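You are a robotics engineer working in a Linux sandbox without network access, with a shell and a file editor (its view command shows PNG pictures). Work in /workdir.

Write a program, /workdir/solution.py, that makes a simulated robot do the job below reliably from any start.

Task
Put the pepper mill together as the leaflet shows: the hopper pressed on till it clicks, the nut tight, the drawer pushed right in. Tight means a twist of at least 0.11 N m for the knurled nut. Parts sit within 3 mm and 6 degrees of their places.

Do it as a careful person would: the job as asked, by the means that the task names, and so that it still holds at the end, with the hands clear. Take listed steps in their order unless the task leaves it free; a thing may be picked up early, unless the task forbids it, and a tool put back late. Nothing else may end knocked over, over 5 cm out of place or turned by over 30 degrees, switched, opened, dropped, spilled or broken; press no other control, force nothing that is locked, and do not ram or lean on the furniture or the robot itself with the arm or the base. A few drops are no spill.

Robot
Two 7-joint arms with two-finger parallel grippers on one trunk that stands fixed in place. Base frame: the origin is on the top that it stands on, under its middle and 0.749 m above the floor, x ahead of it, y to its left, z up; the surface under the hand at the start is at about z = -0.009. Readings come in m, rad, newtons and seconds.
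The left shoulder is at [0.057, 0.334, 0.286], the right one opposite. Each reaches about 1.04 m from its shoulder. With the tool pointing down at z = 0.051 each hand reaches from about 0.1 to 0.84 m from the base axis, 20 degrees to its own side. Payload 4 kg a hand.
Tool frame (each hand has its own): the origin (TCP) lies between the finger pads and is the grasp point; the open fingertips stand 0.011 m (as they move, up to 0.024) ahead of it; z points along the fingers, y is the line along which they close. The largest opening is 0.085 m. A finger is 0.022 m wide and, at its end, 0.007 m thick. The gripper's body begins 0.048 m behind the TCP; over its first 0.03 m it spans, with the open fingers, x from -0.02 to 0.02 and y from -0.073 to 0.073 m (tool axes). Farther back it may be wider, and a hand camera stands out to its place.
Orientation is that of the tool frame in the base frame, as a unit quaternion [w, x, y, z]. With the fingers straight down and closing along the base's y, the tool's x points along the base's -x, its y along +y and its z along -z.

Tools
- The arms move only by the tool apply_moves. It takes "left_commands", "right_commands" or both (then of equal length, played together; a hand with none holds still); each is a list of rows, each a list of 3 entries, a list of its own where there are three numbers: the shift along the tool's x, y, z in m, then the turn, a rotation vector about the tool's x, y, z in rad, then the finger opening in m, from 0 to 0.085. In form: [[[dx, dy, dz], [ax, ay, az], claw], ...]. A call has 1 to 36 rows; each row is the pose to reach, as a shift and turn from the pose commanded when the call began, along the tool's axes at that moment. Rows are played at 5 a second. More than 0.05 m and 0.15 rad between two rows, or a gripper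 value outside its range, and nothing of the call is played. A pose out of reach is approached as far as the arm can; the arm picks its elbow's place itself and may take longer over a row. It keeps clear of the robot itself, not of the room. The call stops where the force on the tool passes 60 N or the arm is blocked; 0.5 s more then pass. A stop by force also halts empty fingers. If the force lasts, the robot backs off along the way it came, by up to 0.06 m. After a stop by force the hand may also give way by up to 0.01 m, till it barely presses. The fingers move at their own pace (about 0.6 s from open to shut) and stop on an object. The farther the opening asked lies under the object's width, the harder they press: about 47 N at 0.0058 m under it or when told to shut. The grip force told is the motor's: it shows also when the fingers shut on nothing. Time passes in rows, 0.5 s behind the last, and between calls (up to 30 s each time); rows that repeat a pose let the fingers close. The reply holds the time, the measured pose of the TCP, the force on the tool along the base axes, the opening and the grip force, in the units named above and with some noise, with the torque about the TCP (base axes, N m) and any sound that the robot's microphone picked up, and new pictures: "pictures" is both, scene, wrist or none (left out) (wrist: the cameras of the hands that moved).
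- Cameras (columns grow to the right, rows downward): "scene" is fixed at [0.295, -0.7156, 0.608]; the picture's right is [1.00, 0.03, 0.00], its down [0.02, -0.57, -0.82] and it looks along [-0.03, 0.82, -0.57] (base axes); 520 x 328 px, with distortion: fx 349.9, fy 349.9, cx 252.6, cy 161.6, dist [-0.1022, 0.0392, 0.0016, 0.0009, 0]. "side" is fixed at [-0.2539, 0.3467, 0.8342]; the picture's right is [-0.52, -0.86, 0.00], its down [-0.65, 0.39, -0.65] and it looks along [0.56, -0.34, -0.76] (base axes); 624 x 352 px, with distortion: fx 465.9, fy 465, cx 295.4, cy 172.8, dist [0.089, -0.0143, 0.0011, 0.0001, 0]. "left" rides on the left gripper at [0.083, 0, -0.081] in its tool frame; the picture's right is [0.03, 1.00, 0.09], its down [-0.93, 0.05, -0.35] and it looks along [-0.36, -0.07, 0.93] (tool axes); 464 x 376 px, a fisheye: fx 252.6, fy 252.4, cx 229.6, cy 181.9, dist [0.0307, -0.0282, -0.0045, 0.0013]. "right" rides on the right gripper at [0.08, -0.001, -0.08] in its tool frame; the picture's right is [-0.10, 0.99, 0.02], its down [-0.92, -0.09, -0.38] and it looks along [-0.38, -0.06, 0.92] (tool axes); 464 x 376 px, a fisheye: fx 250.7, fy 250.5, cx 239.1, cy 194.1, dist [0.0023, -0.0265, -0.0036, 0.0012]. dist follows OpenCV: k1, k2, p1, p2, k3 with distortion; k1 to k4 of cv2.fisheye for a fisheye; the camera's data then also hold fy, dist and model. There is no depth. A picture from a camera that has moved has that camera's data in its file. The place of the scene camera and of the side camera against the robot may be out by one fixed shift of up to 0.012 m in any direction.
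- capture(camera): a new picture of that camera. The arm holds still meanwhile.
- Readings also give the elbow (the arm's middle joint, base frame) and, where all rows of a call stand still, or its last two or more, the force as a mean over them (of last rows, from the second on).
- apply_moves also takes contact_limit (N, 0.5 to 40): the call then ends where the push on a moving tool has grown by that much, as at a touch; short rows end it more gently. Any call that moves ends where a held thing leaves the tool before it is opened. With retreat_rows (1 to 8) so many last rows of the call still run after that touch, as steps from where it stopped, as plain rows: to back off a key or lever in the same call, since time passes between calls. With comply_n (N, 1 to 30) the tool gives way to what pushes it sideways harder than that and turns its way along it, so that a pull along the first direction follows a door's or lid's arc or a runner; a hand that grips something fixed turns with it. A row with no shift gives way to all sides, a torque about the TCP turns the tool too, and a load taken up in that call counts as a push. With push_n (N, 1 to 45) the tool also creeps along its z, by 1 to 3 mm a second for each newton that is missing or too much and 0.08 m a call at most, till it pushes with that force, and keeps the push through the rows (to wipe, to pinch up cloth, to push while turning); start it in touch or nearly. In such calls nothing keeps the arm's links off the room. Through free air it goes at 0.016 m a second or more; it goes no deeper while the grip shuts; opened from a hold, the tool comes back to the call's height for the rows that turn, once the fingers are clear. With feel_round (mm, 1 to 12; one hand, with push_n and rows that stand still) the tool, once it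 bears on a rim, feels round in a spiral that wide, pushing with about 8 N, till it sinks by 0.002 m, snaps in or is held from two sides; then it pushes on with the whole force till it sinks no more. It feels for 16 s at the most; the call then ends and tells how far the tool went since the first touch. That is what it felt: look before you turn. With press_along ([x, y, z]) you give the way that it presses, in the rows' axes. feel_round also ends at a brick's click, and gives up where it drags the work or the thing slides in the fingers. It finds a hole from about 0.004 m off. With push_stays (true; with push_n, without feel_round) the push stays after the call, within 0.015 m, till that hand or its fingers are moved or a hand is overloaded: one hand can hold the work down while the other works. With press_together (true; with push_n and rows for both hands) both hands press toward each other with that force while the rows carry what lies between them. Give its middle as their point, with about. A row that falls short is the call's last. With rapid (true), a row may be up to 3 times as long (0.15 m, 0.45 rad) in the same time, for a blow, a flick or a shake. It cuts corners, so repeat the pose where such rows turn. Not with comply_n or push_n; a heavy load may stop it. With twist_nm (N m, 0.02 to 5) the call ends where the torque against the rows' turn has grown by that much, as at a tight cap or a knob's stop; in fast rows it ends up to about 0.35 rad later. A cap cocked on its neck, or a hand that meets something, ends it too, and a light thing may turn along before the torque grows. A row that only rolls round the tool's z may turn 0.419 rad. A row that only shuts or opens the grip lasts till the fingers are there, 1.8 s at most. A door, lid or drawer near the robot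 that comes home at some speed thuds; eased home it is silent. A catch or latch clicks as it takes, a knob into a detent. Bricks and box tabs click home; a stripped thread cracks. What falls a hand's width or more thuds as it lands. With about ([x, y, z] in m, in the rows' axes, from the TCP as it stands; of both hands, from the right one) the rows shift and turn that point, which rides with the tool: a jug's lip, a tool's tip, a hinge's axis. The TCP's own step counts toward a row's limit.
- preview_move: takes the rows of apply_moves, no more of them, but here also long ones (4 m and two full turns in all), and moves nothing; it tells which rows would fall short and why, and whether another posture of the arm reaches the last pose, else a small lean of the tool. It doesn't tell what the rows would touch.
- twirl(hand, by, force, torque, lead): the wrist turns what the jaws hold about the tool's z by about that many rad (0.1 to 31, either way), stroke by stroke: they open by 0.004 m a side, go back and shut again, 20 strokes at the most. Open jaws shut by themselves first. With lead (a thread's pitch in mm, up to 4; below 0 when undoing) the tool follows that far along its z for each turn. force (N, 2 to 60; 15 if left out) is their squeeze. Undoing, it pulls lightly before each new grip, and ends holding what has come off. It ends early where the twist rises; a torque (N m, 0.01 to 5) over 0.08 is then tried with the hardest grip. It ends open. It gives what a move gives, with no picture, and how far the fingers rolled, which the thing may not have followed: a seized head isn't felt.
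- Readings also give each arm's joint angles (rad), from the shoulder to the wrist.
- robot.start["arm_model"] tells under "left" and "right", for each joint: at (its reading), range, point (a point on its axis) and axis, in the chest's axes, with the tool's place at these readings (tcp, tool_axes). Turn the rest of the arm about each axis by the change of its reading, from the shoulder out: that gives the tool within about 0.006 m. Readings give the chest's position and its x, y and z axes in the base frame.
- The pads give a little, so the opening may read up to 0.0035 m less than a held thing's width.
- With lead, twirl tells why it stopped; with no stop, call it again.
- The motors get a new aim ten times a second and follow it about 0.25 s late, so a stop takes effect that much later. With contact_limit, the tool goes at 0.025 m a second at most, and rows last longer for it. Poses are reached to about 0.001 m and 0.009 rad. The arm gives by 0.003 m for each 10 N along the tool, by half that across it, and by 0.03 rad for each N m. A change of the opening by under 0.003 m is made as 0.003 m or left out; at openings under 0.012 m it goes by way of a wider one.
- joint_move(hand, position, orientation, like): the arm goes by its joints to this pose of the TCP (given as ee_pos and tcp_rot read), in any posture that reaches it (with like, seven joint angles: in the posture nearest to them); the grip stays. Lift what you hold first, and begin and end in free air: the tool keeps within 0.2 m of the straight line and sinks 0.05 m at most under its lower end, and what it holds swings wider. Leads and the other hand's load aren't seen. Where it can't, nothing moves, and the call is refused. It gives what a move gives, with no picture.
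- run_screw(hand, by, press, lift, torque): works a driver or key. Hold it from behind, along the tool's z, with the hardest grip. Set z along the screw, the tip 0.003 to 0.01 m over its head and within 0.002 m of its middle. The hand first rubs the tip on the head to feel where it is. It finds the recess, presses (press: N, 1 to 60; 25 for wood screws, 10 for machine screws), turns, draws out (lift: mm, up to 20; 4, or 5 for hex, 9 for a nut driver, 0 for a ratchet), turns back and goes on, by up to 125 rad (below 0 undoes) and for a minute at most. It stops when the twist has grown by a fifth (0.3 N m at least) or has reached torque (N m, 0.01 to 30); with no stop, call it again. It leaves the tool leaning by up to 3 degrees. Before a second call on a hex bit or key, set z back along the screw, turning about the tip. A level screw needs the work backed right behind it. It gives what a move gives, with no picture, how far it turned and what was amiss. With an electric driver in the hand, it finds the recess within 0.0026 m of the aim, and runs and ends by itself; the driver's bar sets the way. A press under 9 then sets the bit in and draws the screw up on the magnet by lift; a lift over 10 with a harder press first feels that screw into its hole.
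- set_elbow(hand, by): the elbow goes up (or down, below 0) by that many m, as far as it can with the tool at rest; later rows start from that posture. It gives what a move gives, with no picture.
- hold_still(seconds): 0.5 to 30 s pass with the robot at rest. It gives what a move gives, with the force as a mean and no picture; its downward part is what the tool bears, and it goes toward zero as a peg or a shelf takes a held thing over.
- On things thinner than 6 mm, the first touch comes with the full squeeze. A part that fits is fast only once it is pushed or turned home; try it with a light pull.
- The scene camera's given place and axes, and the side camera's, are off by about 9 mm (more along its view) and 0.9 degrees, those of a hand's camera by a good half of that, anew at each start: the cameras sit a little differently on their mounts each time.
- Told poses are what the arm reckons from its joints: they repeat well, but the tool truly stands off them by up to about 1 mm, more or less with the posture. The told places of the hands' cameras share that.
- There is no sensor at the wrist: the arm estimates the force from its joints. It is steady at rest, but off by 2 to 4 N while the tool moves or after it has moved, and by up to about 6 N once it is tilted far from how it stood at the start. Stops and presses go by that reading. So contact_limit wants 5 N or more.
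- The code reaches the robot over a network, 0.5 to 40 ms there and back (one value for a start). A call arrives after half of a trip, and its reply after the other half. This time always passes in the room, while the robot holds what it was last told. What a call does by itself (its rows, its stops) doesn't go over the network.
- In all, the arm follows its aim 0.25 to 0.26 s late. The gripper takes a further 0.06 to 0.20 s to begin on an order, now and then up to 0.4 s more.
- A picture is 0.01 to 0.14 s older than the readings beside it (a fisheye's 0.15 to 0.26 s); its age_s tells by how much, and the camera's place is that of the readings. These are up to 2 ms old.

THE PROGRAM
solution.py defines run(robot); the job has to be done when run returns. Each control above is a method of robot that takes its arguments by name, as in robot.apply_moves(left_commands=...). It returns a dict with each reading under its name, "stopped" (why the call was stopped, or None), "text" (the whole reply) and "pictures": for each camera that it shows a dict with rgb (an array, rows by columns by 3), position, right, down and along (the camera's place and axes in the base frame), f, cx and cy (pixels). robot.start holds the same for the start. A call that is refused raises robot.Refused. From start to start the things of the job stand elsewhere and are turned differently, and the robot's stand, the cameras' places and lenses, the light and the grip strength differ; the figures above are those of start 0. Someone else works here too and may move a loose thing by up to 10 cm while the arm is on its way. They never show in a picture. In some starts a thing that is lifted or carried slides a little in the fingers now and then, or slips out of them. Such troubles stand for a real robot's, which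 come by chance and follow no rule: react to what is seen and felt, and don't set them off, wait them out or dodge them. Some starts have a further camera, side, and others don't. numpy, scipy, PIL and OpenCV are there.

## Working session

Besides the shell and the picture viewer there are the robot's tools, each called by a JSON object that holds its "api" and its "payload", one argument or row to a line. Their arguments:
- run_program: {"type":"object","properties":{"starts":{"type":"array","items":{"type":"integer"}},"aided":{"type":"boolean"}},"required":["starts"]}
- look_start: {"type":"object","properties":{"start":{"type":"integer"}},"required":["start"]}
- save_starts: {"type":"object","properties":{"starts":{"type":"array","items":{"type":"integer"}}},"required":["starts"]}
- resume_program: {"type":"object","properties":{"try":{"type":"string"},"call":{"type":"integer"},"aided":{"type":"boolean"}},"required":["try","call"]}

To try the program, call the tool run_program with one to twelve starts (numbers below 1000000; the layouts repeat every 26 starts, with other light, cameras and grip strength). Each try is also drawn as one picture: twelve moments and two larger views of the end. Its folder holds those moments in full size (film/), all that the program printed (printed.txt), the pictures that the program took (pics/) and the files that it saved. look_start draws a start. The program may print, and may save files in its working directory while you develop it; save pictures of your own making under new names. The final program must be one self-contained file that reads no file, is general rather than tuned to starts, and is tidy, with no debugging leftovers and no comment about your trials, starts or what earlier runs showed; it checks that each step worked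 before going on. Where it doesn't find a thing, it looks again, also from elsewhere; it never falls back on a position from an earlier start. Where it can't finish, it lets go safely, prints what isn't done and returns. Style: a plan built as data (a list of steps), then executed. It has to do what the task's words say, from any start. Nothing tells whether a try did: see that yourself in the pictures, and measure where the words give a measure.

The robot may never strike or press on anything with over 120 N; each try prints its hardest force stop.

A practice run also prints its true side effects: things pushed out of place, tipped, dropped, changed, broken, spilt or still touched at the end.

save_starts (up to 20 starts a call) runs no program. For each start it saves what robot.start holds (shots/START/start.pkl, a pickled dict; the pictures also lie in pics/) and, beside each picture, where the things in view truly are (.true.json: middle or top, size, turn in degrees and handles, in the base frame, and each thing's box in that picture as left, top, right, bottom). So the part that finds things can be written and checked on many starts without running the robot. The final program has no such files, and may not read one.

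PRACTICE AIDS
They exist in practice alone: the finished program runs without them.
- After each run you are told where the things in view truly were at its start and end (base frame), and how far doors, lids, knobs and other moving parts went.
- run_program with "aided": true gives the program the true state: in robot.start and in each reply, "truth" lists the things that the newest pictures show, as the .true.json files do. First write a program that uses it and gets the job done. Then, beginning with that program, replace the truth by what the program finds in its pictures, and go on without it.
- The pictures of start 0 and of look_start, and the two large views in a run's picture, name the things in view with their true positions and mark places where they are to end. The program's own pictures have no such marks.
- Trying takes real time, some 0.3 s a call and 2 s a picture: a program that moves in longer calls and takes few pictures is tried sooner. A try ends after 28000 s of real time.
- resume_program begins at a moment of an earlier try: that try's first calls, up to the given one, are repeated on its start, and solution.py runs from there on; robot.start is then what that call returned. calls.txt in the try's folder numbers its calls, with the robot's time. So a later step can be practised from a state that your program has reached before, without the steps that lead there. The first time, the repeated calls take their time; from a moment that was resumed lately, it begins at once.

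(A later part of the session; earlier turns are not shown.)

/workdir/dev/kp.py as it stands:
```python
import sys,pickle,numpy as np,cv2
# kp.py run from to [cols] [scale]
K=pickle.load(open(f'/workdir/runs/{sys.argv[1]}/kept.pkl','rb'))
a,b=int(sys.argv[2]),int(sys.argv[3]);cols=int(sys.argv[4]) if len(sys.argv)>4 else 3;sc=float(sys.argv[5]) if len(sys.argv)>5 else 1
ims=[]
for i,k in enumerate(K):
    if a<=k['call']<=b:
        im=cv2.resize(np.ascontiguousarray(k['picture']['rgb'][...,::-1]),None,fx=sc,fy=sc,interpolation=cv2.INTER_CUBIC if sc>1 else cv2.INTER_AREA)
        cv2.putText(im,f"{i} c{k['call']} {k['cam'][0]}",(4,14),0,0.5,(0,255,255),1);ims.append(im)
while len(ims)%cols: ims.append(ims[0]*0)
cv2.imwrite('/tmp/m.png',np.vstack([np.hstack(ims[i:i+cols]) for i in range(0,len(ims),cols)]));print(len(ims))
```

{"api": "run_program", "payload": {
  "starts": [110,111,112,113,114,115,116,117,118,119]
}}

```text
start 110: the program ran to its end; ended at 1486 s after 933 calls; force stops 0; side effects: none; picture: runs/070_start110/film.png
truly, at the start (base frame, m): pepper mill case middle [0.305, -0.131, 0.04], turned -174.0 degrees; grinder spindle middle [0.334, -0.264, 0.053], turned 30.0 degrees; burr ring middle [0.258, 0.165, 0.009], turned 62.0 degrees; hopper lid middle [0.146, -0.255, 0.004], turned 168.0 degrees; crank middle [0.214, -0.352, 0.016], turned -179.0 degrees; pepper drawer middle [0.105, -0.094, 0.017], turned 127.0 degrees; brass hopper middle [0.049, 0.132, 0.016], turned -154.0 degrees; knurled nut middle [0.271, -0.006, 0.008], turned 15.0 degrees; pepper mill leaflet middle [0.545, -0.203, 0.126], turned -83.0 degrees; pillar candle middle [0.377, -0.472, 0.031], turned -47.0 degrees; spindle block middle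 [0.334, -0.264, 0.009], turned -75.0 degrees; brass finial middle [0.253, -0.417, 0.009], turned -94.0 degrees; brass finial middle [0.293, -0.504, 0.009], turned -88.0 degrees; wide pane middle [0.276, -0.567, 0.065], turned 2.0 degrees; brass finial middle [0.187, -0.433, 0.009], turned -140.0 degrees; wide pane middle [0.277, -0.612, 0.065], turned 2.0 degrees
truly, at the end (base frame, m): pepper mill case middle [0.297, -0.145, 0.04], turned -180.0 degrees; grinder spindle middle [0.296, -0.145, 0.098], turned -179.0 degrees; burr ring middle [0.297, -0.145, 0.081], turned 163.0 degrees; hopper lid middle [0.297, -0.145, 0.121], turned -68.0 degrees; crank middle [0.265, -0.145, 0.143], turned 179.0 degrees; pepper drawer middle [0.297, -0.129, 0.028], turned -180.0 degrees; brass hopper middle [0.297, -0.145, 0.099], turned 82.0 degrees; knurled nut middle [0.296, -0.146, 0.146], turned -134.0 degrees
the hopper on the case: the hopper has been moved
the hopper on the case: the right arm found no way
The pepper mill is put together.

start 111: the program ran to its end; ended at 1788 s after 1075 calls; force stops 0; side effects: none; picture: runs/070_start111/film.png
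truly, at the start (base frame, m): pepper mill case middle [0.303, -0.189, 0.03], turned 21.0 degrees; grinder spindle middle [0.16, -0.107, 0.042], turned -9.0 degrees; burr ring middle [0.091, 0.035, 0.0], turned -88.0 degrees; hopper lid middle [0.3, -0.048, -0.005], turned 126.0 degrees; crank middle [0.086, -0.215, 0.007], turned 22.0 degrees; pepper drawer middle [0.176, -0.002, 0.008], turned 47.0 degrees; brass hopper middle [0.233, 0.214, 0.007], turned 142.0 degrees; knurled nut middle [0.107, 0.183, -0.001], turned 128.0 degrees; pepper mill leaflet middle [0.505, -0.114, 0.116], turned -81.0 degrees; pillar candle middle [0.337, -0.393, 0.023], turned -53.0 degrees; wide pane middle [0.221, -0.468, 0.055], turned 3.0 degrees; wide pane middle [0.223, -0.512, 0.055], turned 3.0 degrees; brass finial middle [0.247, -0.327, 0.0], turned -64.0 degrees; narrow pane middle [0.226, -0.556, 0.055], turned 3.0 degrees; brass finial middle [0.219, -0.414, 0.0], turned -87.0 degrees; lantern leaflet middle [0.524, -0.73, 0.116], turned -99.0 degrees
truly, at the end (base frame, m): pepper mill case middle [0.305, -0.176, 0.03], turned 176.0 degrees; grinder spindle middle [0.304, -0.176, 0.086], turned 82.0 degrees; burr ring middle [0.305, -0.177, 0.07], turned 81.0 degrees; hopper lid middle [0.305, -0.177, 0.109], turned -134.0 degrees; crank middle [0.274, -0.174, 0.129], turned 176.0 degrees; pepper drawer middle [0.307, -0.161, 0.018], turned 176.0 degrees; brass hopper middle [0.305, -0.176, 0.087], turned -118.0 degrees; knurled nut middle [0.304, -0.177, 0.132], turned -179.0 degrees
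the nut on the thread: the part slipped out of the right hand
The pepper mill is put together.

start 112: the program ran to its end; ended at 1545 s after 942 calls; force stops 0; side effects: none; picture: runs/070_start112/film.png
truly, at the start (base frame, m): pepper mill case middle [0.138, 0.205, 0.036], turned -150.0 degrees; grinder spindle middle [0.154, 0.034, 0.048], turned -30.0 degrees; burr ring middle [0.24, 0.28, 0.007], turned -4.0 degrees; hopper lid middle [0.252, -0.078, 0.003], turned -114.0 degrees; crank middle [0.367, -0.004, 0.014], turned -82.0 degrees; pepper drawer middle [0.328, 0.132, 0.015], turned -162.0 degrees; brass hopper middle [0.237, 0.443, 0.014], turned -161.0 degrees; knurled nut middle [0.289, 0.37, 0.006], turned 53.0 degrees; pepper mill leaflet middle [0.557, 0.108, 0.124], turned -97.0 degrees; spindle block middle [0.154, 0.034, 0.007], turned -104.0 degrees; brass finial middle [0.234, -0.211, 0.008], turned -87.0 degrees
truly, at the end (base frame, m): pepper mill case middle [0.2, 0.15, 0.036], turned 40.0 degrees; grinder spindle middle [0.327, 0.099, 0.048], turned -4.0 degrees; burr ring middle [0.24, 0.28, 0.007], turned -4.0 degrees; hopper lid middle [0.252, -0.078, 0.003], turned -114.0 degrees; crank middle [0.367, -0.004, 0.014], turned -82.0 degrees; pepper drawer middle [0.375, 0.163, 0.015], turned -143.0 degrees; brass hopper middle [0.237, 0.443, 0.014], turned -161.0 degrees; knurled nut middle [0.289, 0.37, 0.006], turned 53.0 degrees
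the case in reach of both hands: the part slipped out of the right hand
the spindle in the case: the spindle in its block is not where it was seen
the spindle in the case: the spindle in its block is not between the fingers as it should be
the spindle in the case: the spindle in its block is not between the fingers as it should be
the spindle in the case: the spindle in its block has been moved
the spindle in the case: the spindle in its block has been moved
the spindle in the case: the spindle in its block is not between the fingers as it should be
the spindle in the case: the spindle in its block is not between the fingers as it should be
the spindle in the case: the spindle in its block is not between the fingers as it should be
the spindle in the case: the spindle in its block is not between the fingers as it should be
the spindle in the case: the spindle in its block is not between the fingers as it should be
the spindle in the case: the spindle in its block has been moved
the spindle in the case: the spindle in its block is not between the fingers as it should be
Not done: the spindle in the case; the burr ring in the case; the hopper on the case; the hopper clicked home; the lid on the hopper; the crank on the spindle's square; the crank seen on the spindle; the nut on the thread; the nut tight; the crank pointing as on the leaflet; the drawer in its opening; the drawer right in; the crank still pointing that way

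start 113: the program ran to its end; ended at 2043 s after 1228 calls; force stops 0; side effects: none; picture: runs/070_start113/film.png
truly, at the start (base frame, m): pepper mill case middle [0.347, -0.052, 0.034], turned 20.0 degrees; grinder spindle middle [0.524, -0.046, 0.046], turned -134.0 degrees; burr ring middle [0.216, -0.021, 0.004], turned 103.0 degrees; hopper lid middle [0.465, -0.232, -0.001], turned -54.0 degrees; crank middle [0.362, -0.203, 0.01], turned 66.0 degrees; pepper drawer middle [0.241, -0.109, 0.012], turned 117.0 degrees; brass hopper middle [0.117, -0.15, 0.01], turned -109.0 degrees; knurled nut middle [0.248, 0.028, 0.003], turned -104.0 degrees; pepper mill leaflet middle [0.431, 0.21, 0.135], turned -6.0 degrees; spindle block middle [0.524, -0.046, 0.004], turned -11.0 degrees; brass finial middle [0.612, -0.048, 0.004], turned 52.0 degrees; pillar candle middle [0.723, 0.038, 0.024], turned 23.0 degrees; brass finial middle [0.646, -0.081, 0.004], turned 17.0 degrees
truly, at the end (base frame, m): pepper mill case middle [0.347, -0.051, 0.034], turned 14.0 degrees; grinder spindle middle [0.347, -0.051, 0.09], turned 106.0 degrees; burr ring middle [0.347, -0.051, 0.074], turned 32.0 degrees; hopper lid middle [0.347, -0.051, 0.113], turned -139.0 degrees; crank middle [0.376, -0.043, 0.134], turned 15.0 degrees; pepper drawer middle [0.35, -0.066, 0.022], turned 14.0 degrees; brass hopper middle [0.347, -0.051, 0.091], turned -79.0 degrees; knurled nut middle [0.348, -0.051, 0.137], turned 78.0 degrees
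the hopper on the case: the part slipped out of the left hand
the lid on the hopper: the part slipped out of the right hand
the crank on the spindle's square: the part slipped out of the left hand
The pepper mill is put together.

start 114: the program ran to its end; ended at 1556 s after 871 calls; force stops 0; side effects: none; picture: runs/070_start114/film.png
truly, at the start (base frame, m): pepper mill case middle [0.306, -0.11, 0.029], turned -93.0 degrees; grinder spindle middle [0.521, -0.011, 0.041], turned -106.0 degrees; burr ring middle [0.421, -0.205, 0.0], turned -16.0 degrees; hopper lid middle [0.444, -0.021, -0.004], turned -139.0 degrees; crank middle [0.504, 0.091, 0.007], turned 116.0 degrees; pepper drawer middle [0.234, 0.049, 0.008], turned 37.0 degrees; brass hopper middle [0.174, -0.32, 0.007], turned -170.0 degrees; knurled nut middle [0.233, -0.202, -0.001], turned -137.0 degrees; pepper mill leaflet middle [0.462, 0.262, 0.129], turned 9.0 degrees; spindle block middle [0.521, -0.011, 0.0], turned -11.0 degrees; pillar candle middle [0.707, 0.025, 0.024], turned -36.0 degrees; brass finial middle [0.681, -0.035, 0.0], turned 40.0 degrees
truly, at the end (base frame, m): pepper mill case middle [0.309, -0.103, 0.029], turned -96.0 degrees; grinder spindle middle [0.309, -0.103, 0.083], turned -7.0 degrees; burr ring middle [0.309, -0.103, 0.068], turned 161.0 degrees; hopper lid middle [0.309, -0.104, 0.105], turned 37.0 degrees; crank middle [0.306, -0.132, 0.126], turned -96.0 degrees; pepper drawer middle [0.294, -0.101, 0.017], turned -96.0 degrees; brass hopper middle [0.309, -0.103, 0.084], turned -52.0 degrees; knurled nut middle [0.309, -0.104, 0.128], turned 68.0 degrees
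the drawer in its opening: the part slipped out of the left hand
The pepper mill is put together.

start 115: the program ran to its end; ended at 1355 s after 767 calls; force stops 0; side effects: none; picture: runs/070_start115/film.png
truly, at the start (base frame, m): pepper mill case middle [0.419, -0.033, 0.032], turned 49.0 degrees; grinder spindle middle [0.44, -0.184, 0.044], turned -47.0 degrees; burr ring middle [0.187, -0.209, 0.003], turned -46.0 degrees; hopper lid middle [0.424, -0.275, -0.001], turned -162.0 degrees; crank middle [0.589, -0.117, 0.01], turned 131.0 degrees; pepper drawer middle [0.325, -0.227, 0.011], turned -27.0 degrees; brass hopper middle [0.137, -0.125, 0.01], turned 148.0 degrees; knurled nut middle [0.215, -0.023, 0.002], turned 134.0 degrees; pepper mill leaflet middle [0.455, 0.181, 0.131], turned 13.0 degrees; spindle block middle [0.44, -0.184, 0.004], turned -11.0 degrees; brass finial middle [0.672, -0.135, 0.005], turned -17.0 degrees; brass finial middle [0.727, -0.188, 0.005], turned 45.0 degrees
truly, at the end (base frame, m): pepper mill case middle [0.413, -0.03, 0.032], turned 45.0 degrees; grinder spindle middle [0.413, -0.029, 0.085], turned -45.0 degrees; burr ring middle [0.414, -0.029, 0.07], turned -46.0 degrees; hopper lid middle [0.413, -0.03, 0.107], turned 149.0 degrees; crank middle [0.433, -0.009, 0.127], turned 46.0 degrees; pepper drawer middle [0.424, -0.04, 0.021], turned 45.0 degrees; brass hopper middle [0.413, -0.03, 0.086], turned 127.0 degrees; knurled nut middle [0.413, -0.029, 0.129], turned -29.0 degrees
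The pepper mill is put together.

start 116: the program ran to its end; ended at 3034 s after 1708 calls; force stops 0; side effects: none; picture: runs/070_start116/film.png
truly, at the start (base frame, m): pepper mill case middle [0.701, -0.328, 0.031], turned -122.0 degrees; grinder spindle middle [0.342, -0.313, 0.043], turned 132.0 degrees; burr ring middle [0.727, -0.484, 0.0], turned 4.0 degrees; hopper lid middle [0.526, -0.188, -0.004], turned 174.0 degrees; crank middle [0.426, -0.237, 0.007], turned -40.0 degrees; pepper drawer middle [0.488, -0.546, 0.009], turned 38.0 degrees; brass hopper middle [0.788, -0.532, 0.007], turned -18.0 degrees; knurled nut middle [0.574, -0.365, -0.001], turned 41.0 degrees; pepper mill leaflet middle [0.279, -0.61, 0.122], turned 118.0 degrees; brass finial middle [0.326, -0.12, 0.001], turned 133.0 degrees; wide pane middle [0.22, -0.079, 0.057], turned -137.0 degrees; brass finial middle [0.318, -0.189, 0.001], turned 138.0 degrees; spindle block middle [0.342, -0.313, 0.001], turned 168.0 degrees; brass finial middle [0.258, -0.117, 0.001], turned 138.0 degrees; wide pane middle [0.189, -0.047, 0.057], turned -137.0 degrees
truly, at the end (base frame, m): pepper mill case middle [0.657, -0.431, 0.031], turned -170.0 degrees; burr ring middle [0.657, -0.43, 0.071], turned 114.0 degrees; hopper lid middle [0.657, -0.431, 0.11], turned -96.0 degrees; crank middle [0.627, -0.435, 0.13], turned -172.0 degrees; pepper drawer middle [0.654, -0.416, 0.018], turned -170.0 degrees; brass hopper middle [0.657, -0.431, 0.087], turned 52.0 degrees; knurled nut middle [0.656, -0.431, 0.133], turned 98.0 degrees
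the burr ring in the case: the burr ring has been moved
the nut on the thread: the nut did not go into its seat
the nut tight: the nut did not come down tight
the nut tight: the part slipped out of the right hand
the drawer right in: the case was not where it had been seen
the drawer right in: the drawer is not seen in the case
The pepper mill is put together.

start 117: the program ran to its end; ended at 1376 s after 812 calls; force stops 0; side effects: none; picture: runs/070_start117/film.png
truly, at the start (base frame, m): pepper mill case middle [0.365, -0.257, 0.032], turned 115.0 degrees; grinder spindle middle [0.172, -0.232, 0.044], turned 16.0 degrees; burr ring middle [0.309, 0.098, 0.002], turned 144.0 degrees; hopper lid middle [0.343, -0.106, -0.002], turned -111.0 degrees; crank middle [0.268, -0.099, 0.009], turned 114.0 degrees; pepper drawer middle [0.219, 0.017, 0.01], turned 145.0 degrees; brass hopper middle [0.066, 0.193, 0.009], turned 43.0 degrees; knurled nut middle [0.194, 0.349, 0.001], turned 54.0 degrees; pepper mill leaflet middle [0.566, -0.086, 0.129], turned -93.0 degrees; pillar candle middle [0.351, -0.401, 0.024], turned -104.0 degrees; brass finial middle [0.293, -0.41, 0.003], turned -55.0 degrees; wide pane middle [0.282, -0.517, 0.057], turned 5.0 degrees; brass finial middle [0.312, -0.456, 0.003], turned -87.0 degrees; spindle block middle [0.172, -0.232, 0.002], turned -56.0 degrees; brass finial middle [0.191, -0.402, 0.003], turned -64.0 degrees; wide pane middle [0.286, -0.56, 0.057], turned 5.0 degrees
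truly, at the end (base frame, m): pepper mill case middle [0.382, 0.013, 0.032], turned 176.0 degrees; grinder spindle middle [0.382, 0.013, 0.088], turned 177.0 degrees; burr ring middle [0.382, 0.013, 0.072], turned -122.0 degrees; hopper lid middle [0.381, 0.013, 0.11], turned -34.0 degrees; crank middle [0.352, 0.015, 0.131], turned 176.0 degrees; pepper drawer middle [0.384, 0.028, 0.02], turned 176.0 degrees; brass hopper middle [0.382, 0.013, 0.088], turned 152.0 degrees; knurled nut middle [0.381, 0.013, 0.134], turned -64.0 degrees
the burr ring in the case: the burr ring has been moved
The pepper mill is put together.

start 118: the program ran to its end; ended at 3439 s after 2197 calls; force stops 0; side effects: none; picture: runs/070_start118/film.png
truly, at the start (base frame, m): pepper mill case middle [0.258, 0.197, 0.038], turned -94.0 degrees; grinder spindle middle [0.068, 0.096, 0.049], turned 77.0 degrees; burr ring middle [0.321, 0.392, 0.009], turned -154.0 degrees; hopper lid middle [0.047, 0.2, 0.004], turned -35.0 degrees; crank middle [0.276, -0.014, 0.015], turned -126.0 degrees; pepper drawer middle [0.175, 0.33, 0.017], turned -61.0 degrees; brass hopper middle [0.264, 0.511, 0.015], turned 85.0 degrees; knurled nut middle [-0.014, 0.405, 0.008], turned 1.0 degrees; pepper mill leaflet middle [0.489, 0.291, 0.124], turned -80.0 degrees; pillar candle middle [0.317, -0.127, 0.034], turned -43.0 degrees; brass finial middle [0.231, -0.07, 0.01], turned -111.0 degrees; wide pane middle [0.228, -0.193, 0.062], turned 6.0 degrees; brass finial middle [0.22, -0.113, 0.01], turned -90.0 degrees; brass finial middle [0.168, -0.042, 0.01], turned -122.0 degrees; wide pane middle [0.232, -0.235, 0.062], turned 6.0 degrees; brass finial middle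 [0.173, -0.142, 0.01], turned -84.0 degrees
truly, at the end (base frame, m): pepper mill case middle [0.277, 0.204, 0.038], turned -4.0 degrees; grinder spindle middle [0.277, 0.204, 0.091], turned -72.0 degrees; burr ring middle [0.278, 0.204, 0.076], turned 104.0 degrees; hopper lid middle [0.278, 0.204, 0.113], turned -138.0 degrees; crank middle [0.287, 0.175, 0.131], turned -72.0 degrees; pepper drawer middle [0.175, 0.33, 0.017], turned -61.0 degrees; brass hopper middle [0.277, 0.204, 0.092], turned 71.0 degrees; knurled nut middle [0.364, 0.506, 0.008], turned -139.0 degrees
the crank on the spindle's square: the crank did not go into its seat
the nut on the thread: the part slipped out of the left hand
the nut on the thread: there is no room to move the nut
the nut on the thread: there is no room to move the nut
the nut on the thread: the nut is not where it was seen
the nut on the thread: the nut was not found
the nut on the thread: the nut was not found
the nut on the thread: the nut was not found
the nut on the thread: the nut is not where it was seen
the nut on the thread: the nut is not where it was seen
the nut on the thread: there is no room to move the nut
the nut on the thread: the nut is not where it was seen
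the nut on the thread: the nut was not found
Not done: the nut on the thread; the nut tight; the crank pointing as on the leaflet; the drawer in its opening; the drawer right in; the crank still pointing that way

start 119: the program ran to its end; ended at 1823 s after 1071 calls; force stops 0; side effects: none; picture: runs/070_start119/film.png
truly, at the start (base frame, m): pepper mill case middle [0.312, 0.088, 0.036], turned 0.0 degrees; grinder spindle middle [0.114, -0.045, 0.048], turned -64.0 degrees; burr ring middle [0.325, 0.349, 0.006], turned 162.0 degrees; hopper lid middle [0.249, -0.045, 0.002], turned -153.0 degrees; crank middle [0.198, 0.091, 0.013], turned -95.0 degrees; pepper drawer middle [0.179, 0.235, 0.014], turned 85.0 degrees; brass hopper middle [0.227, 0.456, 0.013], turned 80.0 degrees; knurled nut middle [0.375, 0.161, 0.005], turned 137.0 degrees; pepper mill leaflet middle [0.553, 0.084, 0.122], turned -102.0 degrees; pillar candle middle [0.353, -0.212, 0.027], turned -145.0 degrees; spindle block middle [0.114, -0.045, 0.007], turned -87.0 degrees; brass finial middle [0.245, -0.227, 0.008], turned -80.0 degrees; brass finial middle [0.183, -0.188, 0.008], turned -102.0 degrees
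truly, at the end (base frame, m): pepper mill case middle [0.315, 0.094, 0.036], turned -2.0 degrees; grinder spindle middle [0.316, 0.094, 0.091], turned 89.0 degrees; burr ring middle [0.316, 0.094, 0.075], turned -26.0 degrees; hopper lid middle [0.315, 0.094, 0.113], turned 100.0 degrees; crank middle [0.345, 0.094, 0.133], turned -2.0 degrees; pepper drawer middle [0.314, 0.079, 0.024], turned -2.0 degrees; brass hopper middle [0.315, 0.094, 0.091], turned -1.0 degrees; knurled nut middle [0.317, 0.094, 0.136], turned 12.0 degrees
the spindle in the case: the part slipped out of the right hand
the spindle in the case: the spindle has been moved
the spindle in the case: the part slipped out of the left hand
the burr ring in the case: the part slipped out of the left hand
The pepper mill is put together.
```

```bash
cd /workdir && sed -n '/== the case in reach/,$p' runs/070_start112/log.txt | cut -c1-170 | head -62; python dev/kp.py 070_start112 185 290 5 0.6
```

```text
[83] == the case in reach of both hands 152.7 83
[102] track case 1 0.58 [ 0.12 -0.08]
[102] shades [0.030882750678733847, None, 0.04815948449321182, -0.08776337944355023]
[102] places [(array([0.14, 0.2 ]), 2.1, 122.18, 'right'), (array([0.17, 0.17]), -0.65, 2.29, 'right')]
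[102] hold case ('right', 0.0, 32, 0.0) 0.0
[113] track case 2 0.46 [0.5  1.27]
[113] hold case ('right', 0.0, 32, 0.0) 0.0
[121] track case 1 0.44 [-0.83 -1.62]
[127] grip case 30.9 31.1 [0.67 0.17 0.23]
[128] bias [0.09 0.26 0.  ]
[131]   > apply_moves stopped in row 10 (right hand): the held thing left the tool; the commanded pose is now the measured one [] thud [ 0.12 -0.01  0.42] 231.8
[131] !! the part slipped out of the right hand
[131] == the case in reach of both hands 231.8 131
[141] search case [[0.27, 0.01, 0.01]]
[164] track case 1 0.64 [-0.56  0.53]
[164] shades [0.0670322775200458, None, 0.05822493428173301, -0.1527317076099027]
[164] places [(array([ 0.1 , -0.06]), 2.67, 131.35, 'right'), (array([0.2 , 0.15]), -0.87, 2.91, 'right')]
[164] hold case ('right', 0.0, 32, 0.0) 0.59
[182] track case 2 0.35 [-0.14 -1.18]
[182] search spindle in its block [[0.01, 0.01]]
[182] hold case ('right', 0.0, 32, 0.0) 0.52
[188] track case 1 0.37 [ 0.52 -0.14]
[194] grip case 30.9 31.1 [-0.3  -0.04  0.37]
[195] bias [-1.11  0.86  0.01]
[207] drawn out 0.47 0.14
[230] track case 1 0.6 [0.19 0.13]
[230] shades [0.501405360679444, 0.061152353213371195, -0.09560137490776313, 0.048089783777001]
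[230] places [(array([0.2 , 0.15]), -0.87, -0.11, 'right'), (array([0.2 , 0.15]), -0.87, 2.22, 'right')]
[230] == the spindle in the case 385.4 230
[230] hold spindle in its block ('right', 0.0, 10, 0.0) 0.0
[240] track spindle in its block 2 0.0 [-1.02  1.75]
[240] search spindle in its block [[0.0]]
[240] !! the spindle in its block is not where it was seen
[240] == the spindle in the case 404.2 240
[254] search spindle [[0.05, 0.03], [0.11, 0.1], [0.06, 0.05]]
[269] search spindle [[0.04, 0.04], [0.21, 0.16], [0.05, 0.05]]
[292] search spindle [[0.01, 0.01], [0.17, 0.15], [0.02, 0.01]]
[292] hold spindle in its block ('right', 0.0, 10, 0.0) 0.0
[307] track spindle in its block 2 0.24 [-0.79  0.18]
[307] search drawer [[0.04, 0.04, 0.03]]
[307] hold spindle in its block ('right', 0.0, 10, 0.0) 0.0
[312] track spindle in its block 1 0.32 [ 0.49 -1.23]
[318] grip spindle in its block 1.4 9.7 [-0.2   0.4  -0.27]
[318] !! the spindle in its block is not between the fingers as it should be
[318] == the spindle in the case 538.2 318
[334] search spindle [[], [0.28, 0.14], [0.03]]
[351] search spindle [[0.01, 0.01], [0.15, 0.14], [0.02, 0.02]]
[351] hold spindle in its block ('right', 0.0, 10, 0.0) 0.0
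[367] track spindle in its block 2 0.22 [-1.54  2.02]
[367] search drawer [[0.04, 0.04]]
[367] hold spindle in its block ('right', 0.0, 10, 0.0) 0.0
[372] track spindle in its block 1 0.36 [-0.3  -3.01]
[378] grip spindle in its block 1.4 9.7 [-0.19 -0.11 -0.48]
[378] !! the spindle in its block is not between the fingers as it should be
[378] == the spindle in the case 632.5 378
[394] search spindle [[], [0.29, 0.19], [0.02]]
[409] search spindle [[0.05, 0.03], [0.3, 0.21], [0.04, 0.04]]
[416] search spindle [[0.08, 0.05], [], [0.13, 0.13]]
[420] search spindle [[0.08, 0.07], [0.04], []]
[434] search spindle [[0.04, 0.03], [0.09, 0.08], [0.06, 0.04]]
[457] search spindle [[0.01, 0.01], [0.17, 0.12], [0.02, 0.02]]
[457] hold spindle in its block ('right', 0.0, 10, 0.0) 0.0
20
```

View /tmp/m.png

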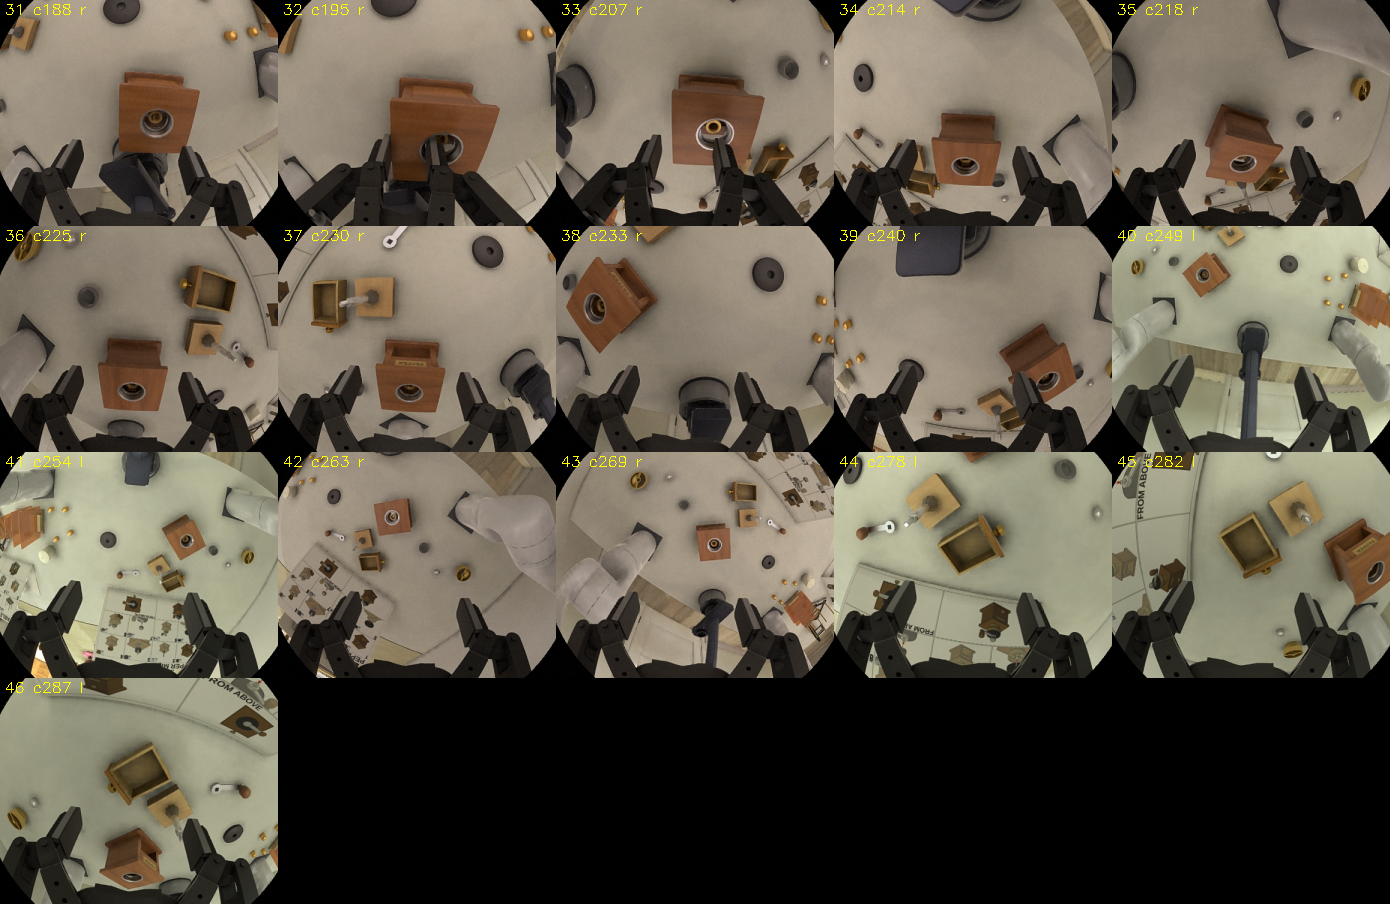

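```bash
cd /workdir && grep -h "left the tool" runs/05[378]_*/log.txt runs/06[79]_*/log.txt runs/070_*/log.txt | grep -o "\[ *-\?[0-9.]* *-\?[0-9.]* *-\?[0-9.]* *\] [0-9.]*$" | tr -d '[]' | awk '{printf "%s ",$3}' | tr ' ' '\n' | sort -n | tr '\n' ' '; echo; sed -n '/== the crank on the/,$p' runs/070_start118/log.txt | grep -v "stripes\|load \|set_elbow\|refused" | awk '/lower crank/{printf "%s ",$8; next} {print}' | cut -c1-170 | head -75
```

```text
0.05 0.05 0.05 0.05 0.05 0.05 0.05 0.06 0.06 0.06 0.06 0.06 0.06 0.06 0.06 0.06 0.08 0.08 0.12 0.12 0.12 0.13 0.14 0.14 0.14 0.15 0.16 0.16 0.16 0.16 0.17 0.19 0.19 0.2 0.2 0.2 0.2 0.2 0.2 0.2 0.2 0.2 0.2 0.25 0.42 
[405] == the crank on the spindle's square 642.9 405
[405] hold crank ('right', 0.0, 20.5, 0.0) 0.6
[417] track crank 2 0.39 [-0.53  0.99]
[417] hold crank ('right', 0.0, 20.5, 0.0) 0.6
[420] track crank 1 0.4 [0.43 0.24]
[426] table felt 0.1196089335517049
[431] grip crank 19.2 19.6 [ 0.54 -0.32  0.39]
[432] bias [-0.73  0.47 -0.  ]
[433] hover 0.0 0.0 13 1
[444] track case 1 0.41 [0.53 0.4 ]
6.7 6.9 7.1 7.2 7.1 7.2 6.8 7.8 7.7 7.3 6.7 6.6 7.0 7.4 7.9 8.0 8.5 8.6 8.5 [577] !! the crank did not go into its seat
[577] == the crank on the spindle's square 844.0 577
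[577] hover 0.0 0.0 13 1
[590] track case 1 0.29 [0.25 0.81]
6.3 6.6 6.6 6.8 6.6 6.7 6.5 6.3 5.9 5.6 1.1 [668] == the crank seen on the spindle 953.7 668
[680] track case 1 0.43 [ 0.61 -2.47]
[680] crank [0.3, 0.29, 0.29, 0.18, 0.15, 0.15] [-72.84  10.55]
[680] == the nut on the thread 970.5 680
[680] hold nut None 14.0
[680] hold nut ('left', 0.6, 21.5, 0.0) 16.43
[685]   cramped left 0.059 [0.57 0.33 0.74] [-0.01  0.44  0.16]
[688]   stray left 0.133 [0.98 0.12 0.56 0.02 0.09 0.05 0.44] [-0.03  0.21  0.68]
[697] track nut 2 0.36 [1.44 2.13]
[697]   settle [('nut', -1, 0.36), ('nut#3', 2, 0.17)]
[697] hold nut ('left', 0.6, 21.5, 0.0) 16.05
[698]   cramped left 0.029 [0.02 0.43 0.06] [-0.01  0.41  0.07]
[703] track nut 1 0.41 [-0.48 -0.22]
[709] grip nut 20.5 20.6 [ 0.18 -0.57  0.13]
[710] bias [-0.86 -0.09  0.59]
[711]   cramped left 0.039 [-0.01  0.41  0.06] [0.37 0.02 0.06]
[715]   > apply_moves stopped in row 7 (left hand): the held thing left the tool; the commanded pose is now the measured one [] thud [0.34 0.46 0.19] 1037.6
[715] !! the part slipped out of the left hand
[715] == the nut on the thread 1037.6 715
[732] search nut [[0.03], [0.01], [0.07, 0.05]]
[746] search nut [[0.0], [0.01], [0.07, 0.07]]
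[756] search nut [[], [], [0.01]]
[767]   cramped right 0.044 [0.   0.22 0.37] [0.   0.22 0.37]
[773] search nut [[0.06, 0.0], [0.05], [0.09, 0.09]]
[783] search nut [[0.06, 0.02], [0.05, 0.02], [0.04, 0.04]]
[788] search nut [[0.09, 0.04], [0.07, 0.04], [0.05, 0.04]]
[798] search nut [[0.03, 0.01], [0.04, 0.03], [0.02, 0.02]]
[808] search nut [[0.05, 0.05], [0.04, 0.03], [0.03, 0.02]]
[818] search nut [[0.05, 0.03], [0.03, 0.03], [0.0, 0.0]]
[818]   cramped left 0.033 [-0.06 -0.16  0.36] [ 0.26 -0.28  0.37]
[820]   > apply_moves None ['left hand out of reach, approached as far as the arm can']  1214.3
[825]   cramped left 0.047 [ 0.26 -0.28  0.37] [ 0.12 -0.32  0.41]
[829]   > apply_moves None ['left hand out of reach, approached as far as the arm can']  1227.6
[829]   stray left 0.042 [0.13 0.   0.09 0.02 0.23 0.   1.09] [0.13 0.06 0.6 ]
[835]   > apply_moves None ['left hand out of reach, approached as far as the arm can']  1234.3
[835]   short [-0.02  0.02  0.02] [0. 0. 0.] [-0.6  1.8  2.2] (array([-1.47,  0.71,  0.  ,  0.52, -0.03,  1.66, -1.47]), 0.1783023681591891)
[835] search nut [[0.1, 0.08], [0.08, 0.06], [0.08, 0.03]]
[848] search nut [[0.04, 0.02], [0.04, 0.02], [0.03, 0.02]]
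[855] search nut [[], [], [0.04, 0.03]]
[872] search nut [[], [], [0.06]]
[891] search nut [[0.01, 0.0], [0.0, 0.0], [0.08, 0.02]]
[891]   settle [('nut', -3, 0.0), ('nut#3', 1, 0.06)]
[891] hold nut None 14.0
[891] hold nut None 33
[901] track nut 2 0.1 [1.17 0.57]
[901] shove nut 50.0 None None
[901] !! there is no room to move the nut
[901] == the nut on the thread 1340.3 901
[901] hold nut None 14.0
[901] hold nut None 33
[910] track nut 2 0.09 [ 1.9  -5.05]
[910] search nut [[0.06, 0.01, 0.0]]
[910] shove nut 50.0 None None
[910] !! there is no room to move the nut
[910] == the nut on the thread 1356.0 910
[910] hold nut None 14.0
[910] hold nut None 33
[910] !! the nut is not where it was seen
[910] == the nut on the thread 1356.0 910
[918] search nut [[0.04, 0.02], [0.01, 0.01], [0.03, 0.02]]
[926] search nut [[0.03, 0.01], [0.02, 0.01], [0.05, 0.04]]
```

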